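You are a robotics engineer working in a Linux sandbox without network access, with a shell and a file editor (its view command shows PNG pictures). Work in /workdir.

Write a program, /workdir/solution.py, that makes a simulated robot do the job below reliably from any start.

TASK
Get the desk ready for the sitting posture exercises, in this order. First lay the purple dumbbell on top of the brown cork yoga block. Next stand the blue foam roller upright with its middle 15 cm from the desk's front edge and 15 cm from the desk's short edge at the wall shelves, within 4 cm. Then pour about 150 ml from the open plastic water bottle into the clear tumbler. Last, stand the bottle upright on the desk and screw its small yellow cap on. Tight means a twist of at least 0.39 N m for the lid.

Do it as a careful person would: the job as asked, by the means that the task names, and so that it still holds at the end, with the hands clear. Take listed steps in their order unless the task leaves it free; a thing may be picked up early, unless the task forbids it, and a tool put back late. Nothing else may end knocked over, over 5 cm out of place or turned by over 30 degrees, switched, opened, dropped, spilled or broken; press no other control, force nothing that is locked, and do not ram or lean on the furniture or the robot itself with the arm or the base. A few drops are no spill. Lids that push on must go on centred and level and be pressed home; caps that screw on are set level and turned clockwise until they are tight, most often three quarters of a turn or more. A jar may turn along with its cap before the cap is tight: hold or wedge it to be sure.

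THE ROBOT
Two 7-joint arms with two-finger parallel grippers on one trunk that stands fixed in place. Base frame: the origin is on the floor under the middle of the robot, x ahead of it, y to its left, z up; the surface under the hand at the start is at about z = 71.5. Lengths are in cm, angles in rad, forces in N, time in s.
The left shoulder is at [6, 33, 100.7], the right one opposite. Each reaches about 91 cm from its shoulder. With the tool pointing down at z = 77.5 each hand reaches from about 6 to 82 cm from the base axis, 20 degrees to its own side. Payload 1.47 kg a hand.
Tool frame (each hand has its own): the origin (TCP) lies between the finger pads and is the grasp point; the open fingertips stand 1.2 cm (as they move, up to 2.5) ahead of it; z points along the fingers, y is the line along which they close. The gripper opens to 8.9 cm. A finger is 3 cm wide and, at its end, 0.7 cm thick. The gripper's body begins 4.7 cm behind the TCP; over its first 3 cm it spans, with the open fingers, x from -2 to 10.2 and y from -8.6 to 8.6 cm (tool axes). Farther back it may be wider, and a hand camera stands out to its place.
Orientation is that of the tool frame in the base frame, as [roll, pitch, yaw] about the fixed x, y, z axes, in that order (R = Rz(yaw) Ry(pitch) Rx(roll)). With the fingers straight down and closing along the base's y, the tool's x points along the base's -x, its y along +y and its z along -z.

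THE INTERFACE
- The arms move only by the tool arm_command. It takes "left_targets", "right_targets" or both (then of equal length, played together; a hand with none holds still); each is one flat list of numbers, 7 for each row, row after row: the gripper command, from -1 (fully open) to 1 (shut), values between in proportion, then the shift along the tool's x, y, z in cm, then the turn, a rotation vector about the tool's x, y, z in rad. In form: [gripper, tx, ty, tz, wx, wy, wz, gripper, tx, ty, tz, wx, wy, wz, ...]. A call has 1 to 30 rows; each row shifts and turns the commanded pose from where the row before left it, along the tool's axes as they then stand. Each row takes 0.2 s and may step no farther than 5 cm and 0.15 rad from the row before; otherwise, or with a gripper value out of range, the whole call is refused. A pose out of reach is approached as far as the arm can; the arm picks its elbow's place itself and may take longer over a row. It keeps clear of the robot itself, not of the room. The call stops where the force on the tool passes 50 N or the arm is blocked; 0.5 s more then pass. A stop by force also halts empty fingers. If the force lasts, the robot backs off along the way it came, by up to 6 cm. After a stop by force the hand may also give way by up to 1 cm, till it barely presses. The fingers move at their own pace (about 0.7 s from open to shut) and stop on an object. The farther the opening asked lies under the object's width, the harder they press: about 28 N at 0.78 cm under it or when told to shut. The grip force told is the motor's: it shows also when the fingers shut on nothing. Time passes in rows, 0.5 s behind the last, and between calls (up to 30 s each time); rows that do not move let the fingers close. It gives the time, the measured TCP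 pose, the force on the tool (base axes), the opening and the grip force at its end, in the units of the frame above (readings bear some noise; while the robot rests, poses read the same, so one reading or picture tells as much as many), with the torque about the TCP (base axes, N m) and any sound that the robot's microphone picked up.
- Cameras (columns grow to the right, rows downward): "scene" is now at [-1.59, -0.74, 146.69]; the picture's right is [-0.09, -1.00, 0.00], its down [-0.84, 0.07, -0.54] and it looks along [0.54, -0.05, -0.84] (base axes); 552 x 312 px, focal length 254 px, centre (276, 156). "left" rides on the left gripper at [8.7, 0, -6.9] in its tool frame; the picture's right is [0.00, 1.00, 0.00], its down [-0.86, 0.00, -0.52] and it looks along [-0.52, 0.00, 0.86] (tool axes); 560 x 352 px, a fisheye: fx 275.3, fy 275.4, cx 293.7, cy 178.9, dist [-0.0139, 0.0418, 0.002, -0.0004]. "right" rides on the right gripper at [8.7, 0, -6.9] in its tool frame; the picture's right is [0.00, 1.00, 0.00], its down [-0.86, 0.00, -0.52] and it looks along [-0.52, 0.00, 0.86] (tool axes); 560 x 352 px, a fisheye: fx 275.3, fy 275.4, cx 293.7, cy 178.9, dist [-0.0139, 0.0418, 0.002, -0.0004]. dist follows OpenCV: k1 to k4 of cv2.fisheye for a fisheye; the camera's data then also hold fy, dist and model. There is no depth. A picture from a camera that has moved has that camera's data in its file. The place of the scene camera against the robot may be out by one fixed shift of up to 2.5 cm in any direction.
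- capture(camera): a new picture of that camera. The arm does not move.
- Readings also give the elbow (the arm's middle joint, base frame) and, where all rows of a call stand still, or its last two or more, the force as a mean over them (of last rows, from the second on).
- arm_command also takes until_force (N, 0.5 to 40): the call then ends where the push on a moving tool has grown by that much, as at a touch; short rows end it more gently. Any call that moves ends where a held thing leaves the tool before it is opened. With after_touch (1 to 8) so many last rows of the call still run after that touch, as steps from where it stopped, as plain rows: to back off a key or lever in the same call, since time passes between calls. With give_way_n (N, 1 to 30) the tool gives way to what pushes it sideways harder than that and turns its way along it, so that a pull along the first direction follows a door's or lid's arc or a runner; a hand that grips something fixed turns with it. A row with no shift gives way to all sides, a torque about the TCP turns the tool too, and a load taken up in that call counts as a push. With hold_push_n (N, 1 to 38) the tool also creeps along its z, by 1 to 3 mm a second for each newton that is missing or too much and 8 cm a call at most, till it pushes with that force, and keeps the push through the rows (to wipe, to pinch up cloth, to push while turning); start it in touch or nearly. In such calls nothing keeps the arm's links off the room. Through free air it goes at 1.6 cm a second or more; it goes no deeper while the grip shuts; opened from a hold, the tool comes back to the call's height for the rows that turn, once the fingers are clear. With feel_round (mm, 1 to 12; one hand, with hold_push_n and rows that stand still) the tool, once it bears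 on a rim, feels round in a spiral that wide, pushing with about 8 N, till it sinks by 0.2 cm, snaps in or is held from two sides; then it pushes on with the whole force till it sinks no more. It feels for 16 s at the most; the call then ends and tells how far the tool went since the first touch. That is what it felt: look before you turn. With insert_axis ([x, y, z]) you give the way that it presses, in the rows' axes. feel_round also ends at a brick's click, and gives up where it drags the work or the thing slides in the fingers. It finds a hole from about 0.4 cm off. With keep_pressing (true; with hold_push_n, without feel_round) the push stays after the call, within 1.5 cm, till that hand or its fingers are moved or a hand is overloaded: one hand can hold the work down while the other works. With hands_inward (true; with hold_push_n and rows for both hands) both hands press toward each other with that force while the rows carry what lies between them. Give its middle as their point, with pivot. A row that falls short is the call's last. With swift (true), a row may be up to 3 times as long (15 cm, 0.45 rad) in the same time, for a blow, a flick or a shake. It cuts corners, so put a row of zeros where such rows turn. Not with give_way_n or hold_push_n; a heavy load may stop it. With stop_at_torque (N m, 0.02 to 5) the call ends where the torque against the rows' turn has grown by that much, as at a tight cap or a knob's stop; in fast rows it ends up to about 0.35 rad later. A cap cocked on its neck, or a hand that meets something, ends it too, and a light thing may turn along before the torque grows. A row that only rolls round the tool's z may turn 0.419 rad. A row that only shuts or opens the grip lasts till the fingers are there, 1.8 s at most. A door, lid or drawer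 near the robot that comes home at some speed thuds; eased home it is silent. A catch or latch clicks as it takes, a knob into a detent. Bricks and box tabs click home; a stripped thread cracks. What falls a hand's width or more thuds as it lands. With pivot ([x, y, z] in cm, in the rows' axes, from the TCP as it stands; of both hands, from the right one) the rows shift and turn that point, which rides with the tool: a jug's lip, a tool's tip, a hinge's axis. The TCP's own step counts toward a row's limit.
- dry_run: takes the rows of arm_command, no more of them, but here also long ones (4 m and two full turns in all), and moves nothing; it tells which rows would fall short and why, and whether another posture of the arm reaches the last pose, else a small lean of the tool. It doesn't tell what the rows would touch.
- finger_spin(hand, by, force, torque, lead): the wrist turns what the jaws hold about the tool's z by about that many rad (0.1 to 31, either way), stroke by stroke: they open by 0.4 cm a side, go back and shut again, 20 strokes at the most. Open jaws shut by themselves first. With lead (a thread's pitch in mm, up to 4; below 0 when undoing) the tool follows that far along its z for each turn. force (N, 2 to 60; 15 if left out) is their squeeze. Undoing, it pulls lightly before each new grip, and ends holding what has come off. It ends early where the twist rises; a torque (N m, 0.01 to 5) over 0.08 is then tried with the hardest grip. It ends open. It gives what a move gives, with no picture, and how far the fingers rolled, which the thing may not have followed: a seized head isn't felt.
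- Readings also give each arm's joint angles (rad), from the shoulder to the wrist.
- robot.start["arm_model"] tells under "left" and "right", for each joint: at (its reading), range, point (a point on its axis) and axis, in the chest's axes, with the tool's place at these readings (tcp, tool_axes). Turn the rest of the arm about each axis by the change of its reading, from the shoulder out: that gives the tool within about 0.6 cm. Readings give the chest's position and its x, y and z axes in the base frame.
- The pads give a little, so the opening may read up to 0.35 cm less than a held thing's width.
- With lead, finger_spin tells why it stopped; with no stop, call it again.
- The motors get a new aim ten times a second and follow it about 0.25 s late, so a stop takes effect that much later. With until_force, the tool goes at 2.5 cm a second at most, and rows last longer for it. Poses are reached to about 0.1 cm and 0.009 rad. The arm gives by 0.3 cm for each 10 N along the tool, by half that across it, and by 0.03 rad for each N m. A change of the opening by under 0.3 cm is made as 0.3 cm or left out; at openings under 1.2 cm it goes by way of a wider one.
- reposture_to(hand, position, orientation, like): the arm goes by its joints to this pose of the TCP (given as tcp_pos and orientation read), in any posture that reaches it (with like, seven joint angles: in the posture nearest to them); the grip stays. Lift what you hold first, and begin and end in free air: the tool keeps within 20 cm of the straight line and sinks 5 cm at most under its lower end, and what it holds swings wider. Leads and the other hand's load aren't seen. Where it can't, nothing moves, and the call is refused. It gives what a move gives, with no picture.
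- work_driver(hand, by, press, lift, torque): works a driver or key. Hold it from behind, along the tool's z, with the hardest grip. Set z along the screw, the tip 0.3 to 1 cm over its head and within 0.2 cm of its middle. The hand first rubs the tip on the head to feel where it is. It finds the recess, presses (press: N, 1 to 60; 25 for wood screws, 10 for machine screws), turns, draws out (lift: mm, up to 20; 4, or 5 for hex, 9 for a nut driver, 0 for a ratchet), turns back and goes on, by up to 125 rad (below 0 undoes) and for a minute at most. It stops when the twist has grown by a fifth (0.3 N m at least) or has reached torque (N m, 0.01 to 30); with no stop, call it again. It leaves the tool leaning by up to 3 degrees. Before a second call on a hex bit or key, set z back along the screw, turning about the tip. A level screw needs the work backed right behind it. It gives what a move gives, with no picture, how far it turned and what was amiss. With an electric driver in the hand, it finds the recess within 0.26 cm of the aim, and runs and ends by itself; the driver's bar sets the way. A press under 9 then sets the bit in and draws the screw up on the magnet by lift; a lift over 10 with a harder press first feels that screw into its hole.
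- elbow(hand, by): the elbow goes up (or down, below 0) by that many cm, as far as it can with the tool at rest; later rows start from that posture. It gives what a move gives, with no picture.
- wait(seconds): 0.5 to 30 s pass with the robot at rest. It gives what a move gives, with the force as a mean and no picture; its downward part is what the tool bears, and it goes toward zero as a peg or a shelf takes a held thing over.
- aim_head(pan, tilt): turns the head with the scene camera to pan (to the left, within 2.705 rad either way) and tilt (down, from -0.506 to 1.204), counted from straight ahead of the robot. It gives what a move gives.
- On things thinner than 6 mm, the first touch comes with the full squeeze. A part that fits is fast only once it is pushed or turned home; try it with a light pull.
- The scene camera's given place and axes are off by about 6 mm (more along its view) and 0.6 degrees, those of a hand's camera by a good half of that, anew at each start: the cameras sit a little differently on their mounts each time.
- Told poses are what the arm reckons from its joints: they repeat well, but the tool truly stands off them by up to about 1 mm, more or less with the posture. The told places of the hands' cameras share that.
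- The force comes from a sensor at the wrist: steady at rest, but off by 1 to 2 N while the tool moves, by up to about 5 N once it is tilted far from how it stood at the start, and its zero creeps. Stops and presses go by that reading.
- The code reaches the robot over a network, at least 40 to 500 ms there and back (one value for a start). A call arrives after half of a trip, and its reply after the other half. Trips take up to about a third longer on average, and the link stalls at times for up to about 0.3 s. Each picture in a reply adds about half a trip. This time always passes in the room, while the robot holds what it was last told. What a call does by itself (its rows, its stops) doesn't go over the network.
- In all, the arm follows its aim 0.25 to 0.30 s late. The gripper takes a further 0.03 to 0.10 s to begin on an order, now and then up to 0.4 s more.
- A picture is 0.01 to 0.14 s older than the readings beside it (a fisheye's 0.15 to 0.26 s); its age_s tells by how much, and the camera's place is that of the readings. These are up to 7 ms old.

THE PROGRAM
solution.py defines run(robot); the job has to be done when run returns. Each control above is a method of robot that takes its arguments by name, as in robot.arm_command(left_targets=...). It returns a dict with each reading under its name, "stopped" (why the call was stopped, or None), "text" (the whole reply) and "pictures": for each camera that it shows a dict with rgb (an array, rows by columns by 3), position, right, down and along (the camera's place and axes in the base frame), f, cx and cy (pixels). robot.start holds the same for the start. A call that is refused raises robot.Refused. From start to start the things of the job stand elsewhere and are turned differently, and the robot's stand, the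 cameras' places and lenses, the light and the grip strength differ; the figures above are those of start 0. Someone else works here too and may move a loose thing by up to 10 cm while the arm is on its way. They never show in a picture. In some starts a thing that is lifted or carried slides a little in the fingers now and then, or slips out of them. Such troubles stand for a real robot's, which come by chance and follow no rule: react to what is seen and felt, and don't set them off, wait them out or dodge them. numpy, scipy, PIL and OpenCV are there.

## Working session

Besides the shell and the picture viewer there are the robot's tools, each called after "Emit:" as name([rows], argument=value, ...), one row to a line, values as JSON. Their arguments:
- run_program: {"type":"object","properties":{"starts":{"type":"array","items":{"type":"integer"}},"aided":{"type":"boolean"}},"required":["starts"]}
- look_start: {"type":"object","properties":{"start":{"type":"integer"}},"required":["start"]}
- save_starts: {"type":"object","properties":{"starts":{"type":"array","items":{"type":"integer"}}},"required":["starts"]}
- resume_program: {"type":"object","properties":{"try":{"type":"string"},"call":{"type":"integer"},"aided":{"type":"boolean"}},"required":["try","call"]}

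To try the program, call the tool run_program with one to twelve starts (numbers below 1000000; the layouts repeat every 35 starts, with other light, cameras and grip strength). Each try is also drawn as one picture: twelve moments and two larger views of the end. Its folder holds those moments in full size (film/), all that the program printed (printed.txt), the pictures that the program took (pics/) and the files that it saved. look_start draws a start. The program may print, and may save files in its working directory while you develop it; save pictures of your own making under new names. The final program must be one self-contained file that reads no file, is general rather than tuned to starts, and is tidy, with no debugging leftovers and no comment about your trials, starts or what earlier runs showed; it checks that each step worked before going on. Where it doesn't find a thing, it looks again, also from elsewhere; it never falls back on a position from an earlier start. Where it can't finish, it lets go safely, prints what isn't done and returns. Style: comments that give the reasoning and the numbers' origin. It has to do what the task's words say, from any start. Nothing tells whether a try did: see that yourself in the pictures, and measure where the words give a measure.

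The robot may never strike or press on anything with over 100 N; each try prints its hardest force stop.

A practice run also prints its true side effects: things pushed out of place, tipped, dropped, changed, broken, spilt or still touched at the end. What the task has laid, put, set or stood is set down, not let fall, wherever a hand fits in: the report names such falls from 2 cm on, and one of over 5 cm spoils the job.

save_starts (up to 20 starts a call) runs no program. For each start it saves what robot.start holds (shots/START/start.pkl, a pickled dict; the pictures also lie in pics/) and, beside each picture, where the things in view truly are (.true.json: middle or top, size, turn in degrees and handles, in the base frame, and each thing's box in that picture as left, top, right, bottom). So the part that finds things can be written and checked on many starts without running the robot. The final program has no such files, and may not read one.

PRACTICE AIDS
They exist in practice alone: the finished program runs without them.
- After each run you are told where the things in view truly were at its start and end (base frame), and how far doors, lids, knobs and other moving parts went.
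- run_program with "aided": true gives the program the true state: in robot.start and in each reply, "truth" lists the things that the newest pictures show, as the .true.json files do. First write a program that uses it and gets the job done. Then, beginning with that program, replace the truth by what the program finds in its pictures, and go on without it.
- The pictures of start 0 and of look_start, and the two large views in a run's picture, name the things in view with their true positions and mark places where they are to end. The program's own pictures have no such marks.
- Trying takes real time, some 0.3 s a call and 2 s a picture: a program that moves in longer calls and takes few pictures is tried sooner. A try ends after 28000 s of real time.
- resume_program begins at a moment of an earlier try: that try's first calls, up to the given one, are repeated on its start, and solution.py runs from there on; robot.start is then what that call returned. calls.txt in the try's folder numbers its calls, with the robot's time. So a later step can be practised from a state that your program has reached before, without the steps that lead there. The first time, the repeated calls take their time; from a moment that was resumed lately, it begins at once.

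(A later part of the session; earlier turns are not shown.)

```bash
cd /workdir; cat src/30_plan.py src/40_rig.py src/50_view.py
```

```text
# ----------------------------------------------------------------------------
# Rehearsing motions on the model.
# ----------------------------------------------------------------------------

ROOMY = 2.5          # more clearance than this earns nothing more, cm

# A straight move of the tool to a pose. load: balls round the held thing, in
# tool axes. touch: what fingers and load may meet. ignore: what is no obstacle.
Step = namedtuple("Step", "place frame opening load touch ignore", defaults=(None, (), ()))


class Rehearsal:
    """Plays steps for many alternatives at once. Each keeps its least
    clearance; one that is out of reach or runs into something drops out.
    Without obstacles it is the replay of a chosen way, and leaves a trail."""

    def __init__(self, arm, q, obstacles, alive=True):
        self.arm, self.obstacles, self.q = arm, obstacles, q.copy()
        self.alive = np.ones(len(q), bool) & alive
        self.gap = np.full(len(q), ROOMY)
        self.spare = np.full(len(q), 0.4)
        self.travel = np.zeros(len(q))
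        self.trail = []          # each step's name and the balls that it sweeps

    def play(self, name, step):
        n, live = len(self.q), np.flatnonzero(self.alive)
        if not len(live):
            return
        obstacles = {thing: o for thing, o in self.obstacles.items() if thing not in step.ignore}
        place, frame = np.zeros((n, 3)), np.tile(np.eye(3), (n, 1, 1))
        place[live], frame[live] = self.arm.pose(self.q[live])
        shift, spin = step.place - place, turn_between(frame, step.frame)
        count = int(max(norm(shift[live]).max() / 3.5, norm(spin[live]).max() / 0.17)) + 1
        for share in np.arange(1, count + 1) / count:
            q, miss = self.arm.follow(self.q[live], place[live] + share * shift[live],
                                      turn(share * spin[live]) @ frame[live])
            load = step.load if step.load is None or step.load.ndim == 2 else step.load[live]
            stride = np.abs(q - self.q[live]).max(1)
            self.q[live] = q
            if not self.obstacles:
                self.trail.append((name, Balls.round(self.arm, q, step.opening, load)))
                continue
            gap = clearance(self.arm, q, step.opening, obstacles, load, step.touch)
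            self.travel[live] += stride
            self.gap[live] = np.minimum(self.gap[live], gap)
            self.spare[live] = np.minimum(self.spare[live], self.arm.spare(q))
            # A long stride of a joint for a short step of the tool means a singular posture.
            self.alive[live] = (miss < 0.08) & (gap > -1.5) & (stride < 0.5) & (self.spare[live] > 0.1)
            live = np.flatnonzero(self.alive)
            if not len(live):
                break

    def cost(self):
        """Touching counts most, then a joint near its limit, then joint travel."""
        cost = (2.0 * (ROOMY - self.gap) + 20 * np.maximum(0.3 - self.gap, 0)
                + 12 * (0.4 - self.spare) + 0.25 * self.travel)
        return np.where(self.alive, cost, np.inf)


class Motion:
    """A family of ways to do one thing with one hand. A subclass gives the
    spans of its free choices, its steps for any choices and what it prefers."""

    spans = {}
    in_hand = ()         # the choices that a grip fixes
    closing_in = ("grasp",)      # the steps after "near" that bring the fingers round the thing
    snug = None          # opening for a second, deeper grip at the step "deep"
    samples, tries = 3000, 600       # alternatives drawn by plan and by adapt
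    least_gap = -0.4     # the balls have that much slack even on the hand

    def __init__(self, arm, room):
        self.arm, self.hand, self.room = arm, arm.name, room
        self.cost, self.gap = np.inf, -np.inf
        self.low, self.high = np.array(list(self.spans.values()), float).T
        self.choice = self.posture = None

    def steps(self, c):
        raise NotImplementedError

    def dislike(self, c):
        return 0.0

    def named(self, choices):
        return dict(zip(self.spans, choices.T))

    def pose(self, name):
        step = self.steps(self.named(self.choice[None]))[name]
        return np.reshape(step.place, 3), np.reshape(step.frame, (3, 3))

    def rehearse(self, choices, q, obstacles, begin=None, alive=True):
        steps = self.steps(self.named(choices))
        rehearsal = Rehearsal(self.arm, q, obstacles, alive)
        for name in list(steps)[list(steps).index(begin) if begin else 0:]:
            rehearsal.play(name, steps[name])
        return rehearsal

    def draw(self, n, rng):
        """Choices from the whole spans; half of them keep nearer to zero."""
        choices = rng.uniform(self.low, self.high, (n, len(self.low)))
        return choices * np.where(rng.random((n, 1)) < 0.5, rng.random(choices.shape), 1)

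    def vary(self, choices, share, rng):
        return np.clip(choices + share * (self.high - self.low) * rng.normal(size=choices.shape),
                       self.low, self.high)

    def plan(self, q_now, obstacles, rng):
        """Picks the choices and the posture to begin in: a wide draw, then
        rounds of variations on the best. An earlier call's result stays if it was better."""
        choices, q = self.draw(self.samples, rng), None
        for share in (0.1, 0.06, 0.03, None):
            first = next(iter(self.steps(self.named(choices)).values()))
            place = np.broadcast_to(first.place, (len(choices), 3))
            frame = np.broadcast_to(first.frame, (len(choices), 3, 3))
            q, miss = self.arm.follow(self.arm.guess(place, frame, rng) if q is None else q, place, frame, 16)
            rehearsal = self.rehearse(choices, q, obstacles, alive=miss < 0.1)
            # With the upper arm upright two joints share an axis, and reposture_to may split them otherwise.
            cost = (rehearsal.cost() + self.dislike(self.named(choices))
                    + 0.4 * norm(q - q_now) + 10 * np.maximum(0.25 - np.abs(q[:, 1]), 0))
            best = np.argsort(cost)[:min(20, np.isfinite(cost).sum())]
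            if not len(best):
                return
            if share:
                more = np.repeat(best, 400 // len(best))
                choices = np.vstack([choices[best], self.vary(choices[more], share, rng)])
                q = np.vstack([q[best], q[more] + rng.normal(0, 2 * share, (len(more), 7))])
        if cost[best[0]] < self.cost:
            self.choice, self.posture = choices[best[0]], q[best[0]]
            self.cost, self.gap = cost[best[0]], rehearsal.gap[best[0]]

    def adapt(self, q_now, obstacles, rng, begin=None, keep=()):
        """Plans the steps from begin on for the arm as it stands, with the
        choices in keep unchanged. Tells whether there is a way."""
        free = np.array([name not in keep for name in self.spans])
        known = self.choice is not None
        old = self.choice if known else np.zeros(len(free))
        for n in (1, self.tries):
            choices = np.vstack([old, self.vary(np.tile(old, (n // 2, 1)), 0.06, rng), self.draw(n // 2, rng)])
            choices = np.where(free, choices, old)
            rehearsal = self.rehearse(choices, np.tile(q_now, (len(choices), 1)), obstacles, begin)
            cost = rehearsal.cost() + self.dislike(self.named(choices))
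            best = np.argmin(cost)
            good = np.isfinite(cost[best]) and rehearsal.gap[best] > (1.0 if n == 1 else self.least_gap)
            if good and (known or n > 1):
                self.choice = choices[best]
                return True
        return False

    def last_posture(self):
        return self.rehearse(self.choice[None], self.posture[None], {}).q[0]

    def swept(self, begin=None):
        """The space that the planned way needs, from the end of step begin on."""
        names, balls = zip(*self.rehearse(self.choice[None], self.posture[None], {}).trail)
        return Balls.joined(balls[max(i for i, name in enumerate(names) if name == begin) if begin else 0:])


def joint_route(arm, start, goal, opening, obstacles, rng, direct=True):
    """Postures from start to goal between which the joints may go straight.
    Random trees grow from both ends until they meet; the longer that takes,
    the less clearance they ask for, down to 1 cm."""
    ends = clearance(arm, np.array([start, goal]), opening, obstacles)

    def is_clear(a, b):
        a, b = np.broadcast_arrays(a, b)
        shares = np.linspace(0, 1, int(np.abs(b - a).max() / 0.08) + 3)[:, None, None]
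        q = a + shares * (b - a)
        gap = clearance(arm, q.reshape(-1, 7), opening, obstacles).reshape(len(shares), -1)
        # Close to its ends the route cannot have more room than they have.
        return (gap >= np.minimum(wanted, np.minimum(ends[0] - 0.4 + 4 * np.abs(q - start).max(-1),
                                                     ends[1] - 0.4 + 4 * np.abs(q - goal).max(-1)))).all(0)

    if ends[1] < -1.0:
        return None
    trees = [[[start]], [[goal]]]        # each branch lists its postures from the root on
    for wanted in np.linspace(ROOMY, 1.0, 30):
        a, b = (np.array([branch[-1] for branch in tree]) for tree in trees)
        apart = norm(a[:, None] - b) * rng.uniform(1, 1.5, (len(a), len(b)))
        i, j = np.unravel_index(np.argsort(apart, None)[:40], apart.shape)
        meet = np.flatnonzero(is_clear(a[i], b[j]) & (direct | (i + j > 0)))
        if len(meet):
            rest, route = (trees[0][i[meet[0]]] + trees[1][j[meet[0]]][::-1])[1:], [start]
            while rest:      # leave out what a straight move can pass by
                reach = is_clear(route[-1], np.array(rest))
                reach[-1] &= direct or len(route) > 1
                skip = max(np.flatnonzero(reach), default=0)
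                route, rest = route + [rest[skip]], rest[skip + 1:]
            return route[1:]
        for tree, tips in zip(trees, (a, b)):
            aims = start + rng.random((60, 1)) * (goal - start) + rng.normal(0, 1, (60, 7)) * rng.uniform(0.2, 1.3, (60, 1))
            nearest = np.argmin(norm(aims[:, None] - tips), 1)
            way = np.clip(aims, arm.low + 0.15, arm.high - 0.15) - tips[nearest]
            new = tips[nearest] + way * np.minimum(1, rng.uniform(0.2, 0.9, 60) / np.abs(way).max(1))[:, None]
            tree += [tree[nearest[k]] + [new[k]] for k in np.flatnonzero(is_clear(tips[nearest], new))]
    return None
# ----------------------------------------------------------------------------
# The robot's controls, in base-frame terms.
# ----------------------------------------------------------------------------


class Rig:
    def __init__(self, robot):
        self.robot, self.now = robot, robot.start
        self.arms = {hand: Arm(hand, robot.start) for hand in ("left", "right")}
        self.asked = {hand: self.width(hand) for hand in self.arms}

    def pose(self, hand):
        return (np.array(self.now[hand + "_tcp_pos"]),
                Rotation.from_euler("xyz", self.now[hand + "_orientation"]).as_matrix())

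    def joints(self, hand):
        return np.array(self.now[hand + "_joint angles"])

    def width(self, hand):
        return self.now[hand + "_gripper_width"]

    def send(self, hand, rows, **options):
        """Plays rows of (shift, turn); gives why they stopped early, or None."""
        grip = float(np.clip(1 - 2 * self.asked[hand] / FULL_OPENING, -1, 1))
        for i in range(0, len(rows), 30):
            flat = [float(x) for row in rows[i:i + 30] for x in (grip, *row)]
            self.now = self.robot.arm_command(**{hand + "_targets": flat}, **options)
            if self.now["stopped"]:
                return self.now["stopped"]
        return None

    def glide(self, hand, poses, step=3.5, spin=0.12, ease=True, **options):
        """Straight moves through the poses, in one call as far as it can."""
        place, frame = self.pose(hand)
        rows = []
        for to_place, to_frame in poses:
            shift, swing = to_place - place, turn_between(frame, to_frame)
            n = max(1, int(np.ceil(max(norm(shift) / step, norm(swing) / spin))))
            # Half-length rows at both ends keep the jerk on a held thing small.
            shares = np.ones(n) if not ease or n < 2 else np.r_[0.5, np.ones(n - 1), 0.5]
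            for share in shares / n:
                rows.append((*(frame.T @ shift * share), *(frame.T @ swing * share)))
                frame = turn(swing * share) @ frame
            place, frame = to_place, to_frame
        return self.send(hand, rows, **options)

    def move(self, hand, place, frame=None, **options):
        frame = self.pose(hand)[1] if frame is None else frame
        return self.glide(hand, [(np.asarray(place, float), frame)], **options)

    def shift(self, hand, by, **options):
        return self.move(hand, self.pose(hand)[0] + by, **options)

    def grip(self, hand, opening):
        self.asked[hand] = opening
        self.send(hand, [np.zeros(6)])
        return self.width(hand)

    def weigh(self, hand):
        """The upward force on the hand, as a mean at rest."""
        self.now = self.robot.wait(seconds=0.5)
        return self.now[hand + "_mean force"][2]

    def swing(self, hand, route):
        """Joint moves, in pieces so short that they keep to the rehearsed
        line. Tells whether the arm got there."""
        arm, q = self.arms[hand], self.joints(hand)
        for goal in route:
            pieces = int(np.ceil(np.abs(goal - q).max() / 0.9))
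            for like in np.linspace(q, goal, pieces + 1)[1:]:
                place, frame = arm.pose(like[None])
                try:
                    self.now = self.robot.reposture_to(
                        hand=hand, position=place[0].tolist(), like=like.tolist(),
                        orientation=Rotation.from_matrix(frame[0]).as_euler("xyz").tolist())
                except self.robot.Refused:
                    return False
                if self.now["stopped"]:
                    return False
            q = goal
        return True

    def screw(self, hand, by, torque):
        """Turns a cap (clockwise, if by is over 0) until it takes the torque.
        Gives the angle and whether it did. 2.7 mm is a PET bottle's pitch."""
        self.now = self.robot.finger_spin(hand=hand, by=by, force=15, torque=torque, lead=float(np.copysign(2.7, by)))
        self.asked[hand] = self.width(hand)
        return abs(self.now["fingers rolled"]), "rose to the torque" in (self.now["stopped"] or "")

    def picture(self, camera):
        return self.robot.capture(camera=camera)["pictures"][camera]
# ----------------------------------------------------------------------------
# Pictures.
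# ----------------------------------------------------------------------------


def ramp(x, zero_at, one_at):
    return np.clip((x - zero_at) / (one_at - zero_at), 0, 1)


class View:
    """A hand camera's picture, its colours taken against the desk's and walls'
    near-white so that exposure and colour cast drop out."""

    def __init__(self, picture, bodies):
        self.position = np.array(picture["position"], float)
        self.axes = np.array([picture["right"], picture["down"], picture["along"]], float)
        self.focal = np.array([picture["f"], picture["fy"]])
        self.centre = np.array([picture["cx"], picture["cy"]])
        self.lens = picture["dist"]
        rgb = cv2.GaussianBlur(np.float32(picture["rgb"]), (0, 0), 0.6) + 3
        red, green, blue = np.moveaxis(rgb / self.white(rgb), -1, 0)
        self.light = np.maximum(np.maximum(red, green), blue)
        self.redness, self.blueness = np.log(red / green), np.log(blue / green)
        self.saturation = np.hypot(self.redness, self.blueness)
        self.hue = np.degrees(np.arctan2(self.blueness, self.redness))
        self.open = self.past(bodies)

    @staticmethod
    def white(rgb):
        pixels = rgb[::4, ::4].reshape(-1, 3)
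        pixels = pixels[(pixels.max(1) < 253) & (np.ptp(np.log(pixels), axis=1) < 0.35)]
        pixels = pixels[pixels.sum(1) >= np.percentile(pixels.sum(1), 50)]
        near = np.ptp(np.log(pixels / np.median(pixels, 0)), axis=1)
        return np.median(pixels[near <= np.percentile(near, 70)], 0).astype(np.float32)

    def past(self, bodies):
        """1 where the lens draws a picture and none of the robot's balls is in the way."""
        height, width = self.light.shape
        rays = self.ray(np.stack(np.meshgrid(np.arange(1.5, width, 4), np.arange(1.5, height, 4)), -1))
        free = rays @ self.axes[2] > np.cos(1.12)
        for body in bodies:
            to, radii = body.centres - self.position, body.radii - HAND_SLACK
            others = norm(to) > radii + 2.0          # not the camera's own housing
            free &= (rays @ unit(to[others]).T < np.sqrt(1 - (radii[others] / norm(to[others])) ** 2)).all(-1)
        return cv2.resize(np.float32(free), (width, height), interpolation=cv2.INTER_NEAREST)

    def bend(self, angle):
        k, square = self.lens, angle * angle
        return angle * (1 + square * (k[0] + square * (k[1] + square * (k[2] + square * k[3]))))

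    def pixel(self, p):
        local = (np.asarray(p, float) - self.position) @ self.axes.T
        angle = np.minimum(np.arctan2(norm(local[..., :2]), local[..., 2]), 1.6)
        return unit(local[..., :2]) * self.bend(angle)[..., None] * self.focal + self.centre

    def ray(self, pixel):
        flat = (np.asarray(pixel, float) - self.centre) / self.focal
        table = np.linspace(0, 1.6, 800)
        angle = np.interp(norm(flat), self.bend(table), table)
        return point(unit(flat) * np.sin(angle)[..., None], np.cos(angle)) @ self.axes

    def sample(self, image, p):
        """The image's values where the points (rows by columns by 3) show; 0 outside it."""
        pixel = np.float32(self.pixel(p))
        return cv2.remap(np.float32(image), pixel[..., 0], pixel[..., 1], cv2.INTER_LINEAR)

    def colour(self, hue, spread, saturation):
        """0 to 1: near that hue (degrees), and more saturated than that."""
        return (ramp(np.abs(wrap(self.hue - hue, 360)), spread + 5, spread - 5)
                * ramp(self.saturation, 0.75 * saturation, 1.25 * saturation) * ramp(self.light, 0.15, 0.22))

    # Hues as measured on the things. The saturations are about half of theirs,
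    # which puts a blurred outline in its right place.
    def purple(self):
        return self.colour(62, 25, 0.25)

    def blue(self):
        return self.colour(153, 25, 0.24)

    def cork(self):
        # The wooden floor has the same hue but is paler; the orange rug is stronger.
        return self.colour(-58, 11, 0.27) * ramp(self.saturation, 0.6, 0.5)

    def label_blue(self):
        return self.colour(120, 20, 0.2)

    def yellow(self):
        return self.colour(-84, 14, 0.36)
```

```bash
cd /workdir; cat src/55_find.py
```

```text
# ----------------------------------------------------------------------------
# Finding things. A finder gets some views, the room and, if there is one, the
# last sighting; it gives x, y and turn, or None.
# ----------------------------------------------------------------------------

MOVED_AT_MOST = 13.0     # someone may shift a thing by 10 cm


def level_grid(low, high, cell, z):
    axes = [np.arange(a, b + cell / 2, cell) for a, b in zip(low, high)]
    return point(np.stack(np.meshgrid(*axes, indexing="ij"), -1), z)


def search_area(room, near):
    """Round the last sighting, or else the desk as far as the arms reach."""
    front, left = room.corner
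    low, high = np.array([front + 0.5, left - 125]), np.array([front + 72, left - 0.5])
    if near is None:
        return low, high
    middle = np.clip(near[:2], low, high)
    return np.maximum(low, middle - MOVED_AT_MOST), np.minimum(high, middle + MOVED_AT_MOST)


def peaks(score, grid, apart, count):
    """Places of the highest local maxima, that many cells apart."""
    tops = np.argwhere((score == ndimage.maximum_filter(score, apart)) & (score > 0))
    return [grid[i, j] for i, j in sorted(tops, key=lambda ij: -score[tuple(ij)])[:count]]


def climb(score, x, steps, rounds):
    """Pattern search, which does not mind a score that is counted in pixels."""
    x, steps = np.array(x, float), np.array(steps, float)
    best = score(x)
    for _ in range(rounds):
        for _ in range(12):
            tries = x + np.vstack([np.diag(steps), -np.diag(steps)])[np.tile(steps, 2) > 0]
            scores = [score(other) for other in tries]
            if max(scores) <= best:
                break
            x, best = tries[np.argmax(scores)], max(scores)
        steps /= 2
    return x, best


# ---- Solid things: by their outline -----------------------------------------


def prism(section, start, end):
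    """Points on the edges of a bar along x with that cross-section (y, z)."""
    return np.array([(x, y, z) for x in np.linspace(start, end, 5) for y, z in section])


def drum(radius, bottom, top):
    return np.vstack([ring(z * UP, radius, 28) for z in np.linspace(bottom, top, 3)])


def bell_outline():
    def section(radius, corners):
        return ring(np.zeros(3), radius, corners)[:, :2] + (0, BELL_FLATS / 2)

    head = section(BELL_FLATS / np.sqrt(3) - ROUNDING, 6)
    inner, outer = BELL_LENGTH / 2 - BELL_HEAD_LENGTH + ROUNDING, BELL_LENGTH / 2 - ROUNDING
    return [prism(head, -outer, -inner), prism(head, inner, outer), prism(section(BELL_HANDLE / 2, 12), -inner, inner)]


# Each thing as convex parts, with its foot's middle at the origin.
ROUNDING = 0.15      # what rounded edges take off an outline, cm
BELL_OUTLINE = bell_outline()
BLOCK_OUTLINE = [prism([(y * BLOCK_SIZE[1], z) for y in (-0.5, 0, 0.5) for z in (0, BLOCK_SIZE[2])],
                       -BLOCK_SIZE[0] / 2, BLOCK_SIZE[0] / 2)]
ROLLER_OUTLINE = [drum(ROLLER_RADIUS - ROUNDING, 0, ROLLER_HEIGHT - ROUNDING)]
ROLLER_CORE = ring(ROLLER_HEIGHT * UP, 5.8, 28)     # the black core and bore, seen from above
CAP_OUTLINE = [drum(CAP_RADIUS - ROUNDING, 0, CAP_HEIGHT - ROUNDING)]


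class Outline:
    """Lays a thing's outline over the views. A pixel of its colour counts +1,
    one of another colour -1, and one where something may stand before it 0."""

    def __init__(self, views, colour, parts, hole=None):
        self.views, self.parts, self.hole = views, parts, hole
        self.votes = []
        for view in views:
            own, sure = colour(view), view.open.copy()
            if hole is None:
                sure *= (1 - view.blue()) * (1 - view.purple()) * ramp(view.light, 0.28, 0.36)
            self.votes.append(np.float32(own - (1 - own) * sure))

    def covered(self, at, floor):
        """The votes under the outline, view by view."""
        frame, foot = turn(at[2] * UP), point(at, floor)
        for view, votes in zip(self.views, self.votes):
            def shape(points):
                return cv2.convexHull(np.int32(16 * view.pixel(points @ frame.T + foot)))[:, 0]

            shapes = [shape(part) for part in self.parts]
            low = np.maximum(np.vstack(shapes).min(0) // 16, 0)
            high = np.minimum(np.vstack(shapes).max(0) // 16 + 2, votes.shape[::-1])
            if (high > low).all() and unit(foot - view.position) @ view.axes[2] > 0.2:
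                mask = np.zeros((high - low)[::-1], np.uint8)
                for corners in shapes:
                    cv2.fillConvexPoly(mask, np.int32(corners - 16 * low), 1, shift=4)
                if self.hole is not None and view.position[2] > floor + self.hole[0, 2]:
                    cv2.fillConvexPoly(mask, np.int32(shape(self.hole) - 16 * low), 0, shift=4)
                yield votes[low[1]:high[1], low[0]:high[0]][mask > 0]

    def score(self, at, floor):
        return sum(float(votes.sum()) for votes in self.covered(at, floor))

    def agreement(self, at, floor):
        """Share of the counted pixels that have the colour, and of all that count."""
        votes = np.concatenate([np.zeros(1), *self.covered(at, floor)])
        counted = np.abs(votes).sum() + 1e-6
        return np.maximum(votes, 0).sum() / counted, counted / len(votes)

    def guesses(self, area, floor, cell, turns):
        """The poses at which the most of some points just inside the thing fall on its colour."""
        points = np.vstack([0.92 * part + 0.08 * part.mean(0) for part in self.parts])
        points = points[np.linspace(0, len(points) - 1, 23).astype(int)]
        grid, yaws = level_grid(*area, cell, floor), np.arange(12 if turns else 1) * np.pi / 12
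        hits = np.zeros((len(yaws),) + grid.shape[:2])
        for hit, yaw in zip(hits, yaws):
            spread = (grid[:, :, None] + points @ turn(yaw * UP).T).reshape(len(grid), -1, 3)
            for view, votes in zip(self.views, self.votes):
                hit += view.sample(np.maximum(votes, 0), spread).reshape(hit.shape + (-1,)).sum(-1)
        return peaks(hits.max(0), point(grid, yaws[hits.argmax(0)]), 5, 4)

    def find(self, area, floor, cell, turns):
        """The best fit's score and pose. Three quarters of it must have the colour, a third be in sight."""
        fits = []
        for guess in self.guesses(area, floor, cell, turns):
            at, score = climb(lambda at: self.score(at, floor), guess, (cell, cell, 0.16 * turns), 6)
            right, seen = self.agreement(at, floor)
            if right > 0.75 and seen > 0.33 and score > 30 and (area[0] - 1 < at[:2]).all() and (at[:2] < area[1] + 1).all():
                fits.append((score, at))
        return max(fits, key=lambda fit: fit[0], default=(0, None))


def find_roller(views, room, near):
    return Outline(views, View.blue, ROLLER_OUTLINE, ROLLER_CORE).find(search_area(room, near), DESK_Z, 1.5, False)[1]


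def find_block(views, room, near):
    return Outline(views, View.cork, BLOCK_OUTLINE).find(search_area(room, near), DESK_Z, 1.5, True)[1]


def find_dumbbell(views, room, near):
    """Tries the block's top as well as the desk, and notes which one it lies on."""
    outline, area = Outline(views, View.purple, BELL_OUTLINE), search_area(room, near)
    score, at = outline.find(area, DESK_Z, 1.5, True)
    floor = DESK_Z
    if "block" in room.at:
        top = DESK_Z + BLOCK_SIZE[2]
        on_top = outline.find(area, top, 1.5, True)
        if on_top[0] > score and room.solid("block").distance(point(on_top[1], top - 1)) < 0:
            at, floor = on_top[1], top
    if at is not None:
        room.bell_floor = floor
    return at


def find_cap(views, room, near):
    """Other yellow things are larger: the cap's colour must end with its outline."""
    area = search_area(room, near)
    area[1][0] = min(area[1][0], room.corner[0] + 35)
    at = Outline(views, View.yellow, CAP_OUTLINE).find(area, DESK_Z, 0.5, False)[1]
    if at is None or Outline(views, View.yellow, [drum(2 * CAP_RADIUS, 0, CAP_HEIGHT)]).agreement(at, DESK_Z)[0] > 0.6:
        return None
    # The middle of the colour is finer than the outline's fit.
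    grid = level_grid(at[:2] - 2.6, at[:2] + 2.6, 0.04, DESK_Z + CAP_HEIGHT / 2)
    return point(np.average(grid, (0, 1), sum(view.sample(view.yellow(), grid) for view in views)), 0.0)


# ---- Clear things: by a ring ------------------------------------------------


def ring_contrast(view, image, centre, radius, width):
    """For 36 places round a level ring: the image on it, less the image beside it."""
    rings = np.array([ring(centre, radius + side * width, 36) for side in (0, -1, 1)])
    on, inside, outside = view.sample(image, rings)
    return on - (inside + outside) / 2


def find_ring(views, images, area, z, radius, width, least):
    """The level ring that the images show best. To count, it must stand out by
    least along two thirds of its length, in two views if there are several."""
    cell = width / 4
    grid = level_grid(area[0] - radius - width, area[1] + radius + width, cell, z)
    reach = radius + 1.6 * width
    off = (norm(level_grid((-reach, -reach), (reach, reach), cell, 0.0)) - radius) / (width / 2)
    kernel = np.float32((1 - off ** 2) * np.exp(-off ** 2 / 2))
    total = 0
    for view, image in zip(views, images):
        # The views disagree by up to half a centimetre, so each one's peaks are widened.
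        match = cv2.filter2D(view.sample(image, grid), -1, kernel - kernel.mean())
        total = total + ndimage.maximum_filter(np.maximum(match, 0), 1 + 2 * int(0.4 / cell) * (len(views) > 1))
    best, found = least, None
    for place in peaks(ndimage.gaussian_filter(total, 1), grid, int(radius / cell), 6):
        fits = []
        for view, image in zip(views, images):
            centre, _ = climb(lambda p: ring_contrast(view, image, p, radius, width).mean(), place, (0.2, 0.2, 0), 4)
            fits.append((np.percentile(ring_contrast(view, image, centre, radius, width), 33), *centre[:2]))
        fits = np.array(sorted(fits, reverse=True)[:2])
        if fits[:, 0].mean() > best and fits[-1, 0] > least / 2:
            best, found = fits[:, 0].mean(), point(fits[:, 1:].mean(0), 0.0)
    find_ring.best = best  # DEV
    return found


def yellowness(view):
    return ramp(np.abs(wrap(view.hue + 82, 360)), 24, 14) * ramp(view.saturation, 0.03, 0.5)


def find_bottle(views, room, near):
    return find_ring(views, [yellowness(view) for view in views], search_area(room, near),
                     DESK_Z + COLLAR_HEIGHT, COLLAR_RADIUS, 0.8, 0.03)


def thin_dark_lines(view):
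    light = np.log(np.float32(view.light))
    return ramp(cv2.morphologyEx(light, cv2.MORPH_BLACKHAT, np.ones((7, 7), np.uint8)), 0.02, 0.25)


def find_tumbler(views, room, near):
    return find_ring(views, [thin_dark_lines(view) for view in views], search_area(room, near),
                     DESK_Z + GLASS_HEIGHT, GLASS_RADIUS - 0.1, 0.7, 0.03)


FINDERS = {"roller": find_roller, "block": find_block, "dumbbell": find_dumbbell,
           "bottle": find_bottle, "tumbler": find_tumbler, "cap": find_cap}


# ---- Water, and things in the hand ------------------------------------------


def near_wall(view, at, z, radius):
    """Points on the side of an upright vessel that faces the camera: a row for each height z."""
    facing = np.arctan2(*(view.position[:2] - at[:2])[::-1]) + np.linspace(-0.9, 0.9, 50)
    return point(at, DESK_Z + z)[:, None] + np.reshape(radius, (-1, 1, 1)) * heading(facing)


def water_in_tumbler(view, at):
    """In ml. The surface shows as a greenish disc: along the tumbler's near
    wall its edge is a level step down in redness. The first 25 ml are too faint."""
    z = np.arange(GLASS_BASE - 0.5, GLASS_HEIGHT - 0.6, 0.04)
    radius = np.interp(z, (GLASS_BASE, GLASS_HEIGHT), GLASS_BORE)
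    redness = view.sample(view.redness, near_wall(view, at, z, radius)).mean(1)
    drop = -ndimage.gaussian_filter1d(redness, 4, order=1, mode="nearest") / 0.04
    view.level = (z[np.argmax(drop)], drop.max())  # DEV
    return GLASS_ML_PER_CM * max(z[np.argmax(drop)] - GLASS_BASE, 0.0) if drop.max() > 0.025 else 0.0


class Label:
    """The blue band round the foot of the bottle's label, seen from the hand
    that grips it. While the bottle keeps its place there, the band keeps its pixels."""

    def __init__(self, view, at):
        self.z = np.arange(2.0, 9.0, 0.05)
        self.pixels = np.float32(view.pixel(near_wall(view, at, self.z, BOTTLE_RADIUS)))
        self.first = self.height(view)

    def height(self, view):
        blue = np.float32(view.label_blue() * np.minimum(view.saturation, 0.5))
        band = cv2.remap(blue, self.pixels, None, cv2.INTER_LINEAR).mean(1)
        rise = band[6:] - band[:-6]      # over 0.3 cm; the far side's band shows through, but is fainter
        view.band = rise  # DEV
        if rise.max() < 0.12:
            raise Again("the bottle is not between the fingers")
        return self.z[3 + np.argmax(rise)]

    def slide(self, view):
        return self.first - self.height(view)


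def print_on_dumbbell(view, middle, outward):
    """The pale "1 kg" on an end face as if seen head-on, centred; None if it does not show."""
    across, down = np.meshgrid(*[np.arange(-64, 65) * 0.05] * 2)
    face = middle + across[..., None] * np.cross(UP, outward) - down[..., None] * UP
    inside = ndimage.binary_fill_holes(view.sample(view.purple(), face) > 0.5)
    inside = ndimage.binary_erosion(inside, iterations=4) & (np.hypot(across, down) < 2.3)
    if inside.mean() < 0.3:      # the whole disc is 0.4 of the patch
        return None
    saturation = view.sample(view.saturation, face)
    ink = inside * ramp(saturation / np.median(saturation[inside]), 0.8, 0.4)
    if ink.mean() < 0.005:
        return None
    ink = ndimage.gaussian_filter(ndimage.shift(ink, 64 - np.array(ndimage.center_of_mass(ink)), order=1), 1.5)
    return ink / np.linalg.norm(ink)


def sixths_between(before, after):
    """By how many sixths of a turn, anticlockwise, the one print is turned from the other."""
    return max(range(-2, 4), key=lambda k: np.sum(after * ndimage.rotate(before, 60 * k, reshape=False, order=1)))


def find_held_cap(view, place, frame):
    """Where the cap's middle shows along the line between the fingers."""
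    y, z = np.meshgrid(np.arange(-2.4, 2.41, 0.04), np.arange(-1.0, 6.3, 0.04))
    cap = view.sample(view.colour(-76, 22, 0.33), place + y[..., None] * frame[:, 1] + z[..., None] * frame[:, 2])
    patches = ndimage.label(ndimage.binary_opening(cap > 0.5, iterations=3))[0]
    largest = patches == 1 + np.argmax(np.bincount(patches.ravel(), minlength=2)[1:])
    if largest.mean() < 0.1:
        raise Again("the cap is not in the fingers")
    return y[largest].mean()


def cap_is_on(view, bottle):
    area = bottle[:2] - 2, bottle[:2] + 2
    return Outline([view], View.yellow, CAP_OUTLINE).find(area, DESK_Z + BOTTLE_HEIGHT - 0.9, 0.5, False)[1] is not None


# ---- The desk ---------------------------------------------------------------


def find_edge(views, grid):
    """The row of the grid at which the pale desk top begins after the darker floor."""
    steps, counts = 0, 1e-6
    for view in views:
        pale = ramp(view.light, 0.55, 0.85) * ramp(view.saturation, 0.25, 0.12)
        value, seen = view.sample(pale, grid), view.sample(view.open * (1 - view.blue()), grid) > 0.9
        both = seen[8:] & seen[:-8]
        steps = steps + ((value[8:] - value[:-8]) * both).sum(1)
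        counts = counts + both.sum(1)
    step = np.where(counts > 0.3 * grid.shape[1], steps / counts, 0)
    if step.max() < 0.4:
        return None
    # The desk's top runs on to the wall, so its edge is the first clear step.
    rows = ndimage.label(step > 0.6 * step.max())[0] == 1
    return np.average(grid[4:-4, 0][rows], axis=0, weights=step[rows])


def find_desk_corner(views):
    front = find_edge(views, level_grid((10, -20), (45, 35), 0.15, DESK_Z))
    if front is None:
        return None
    left = find_edge(views, level_grid((front[0] + 1, 25), (front[0] + 25, 68), 0.15, DESK_Z).swapaxes(0, 1)[::-1])
    return None if left is None else np.array([front[0], left[1]])
```

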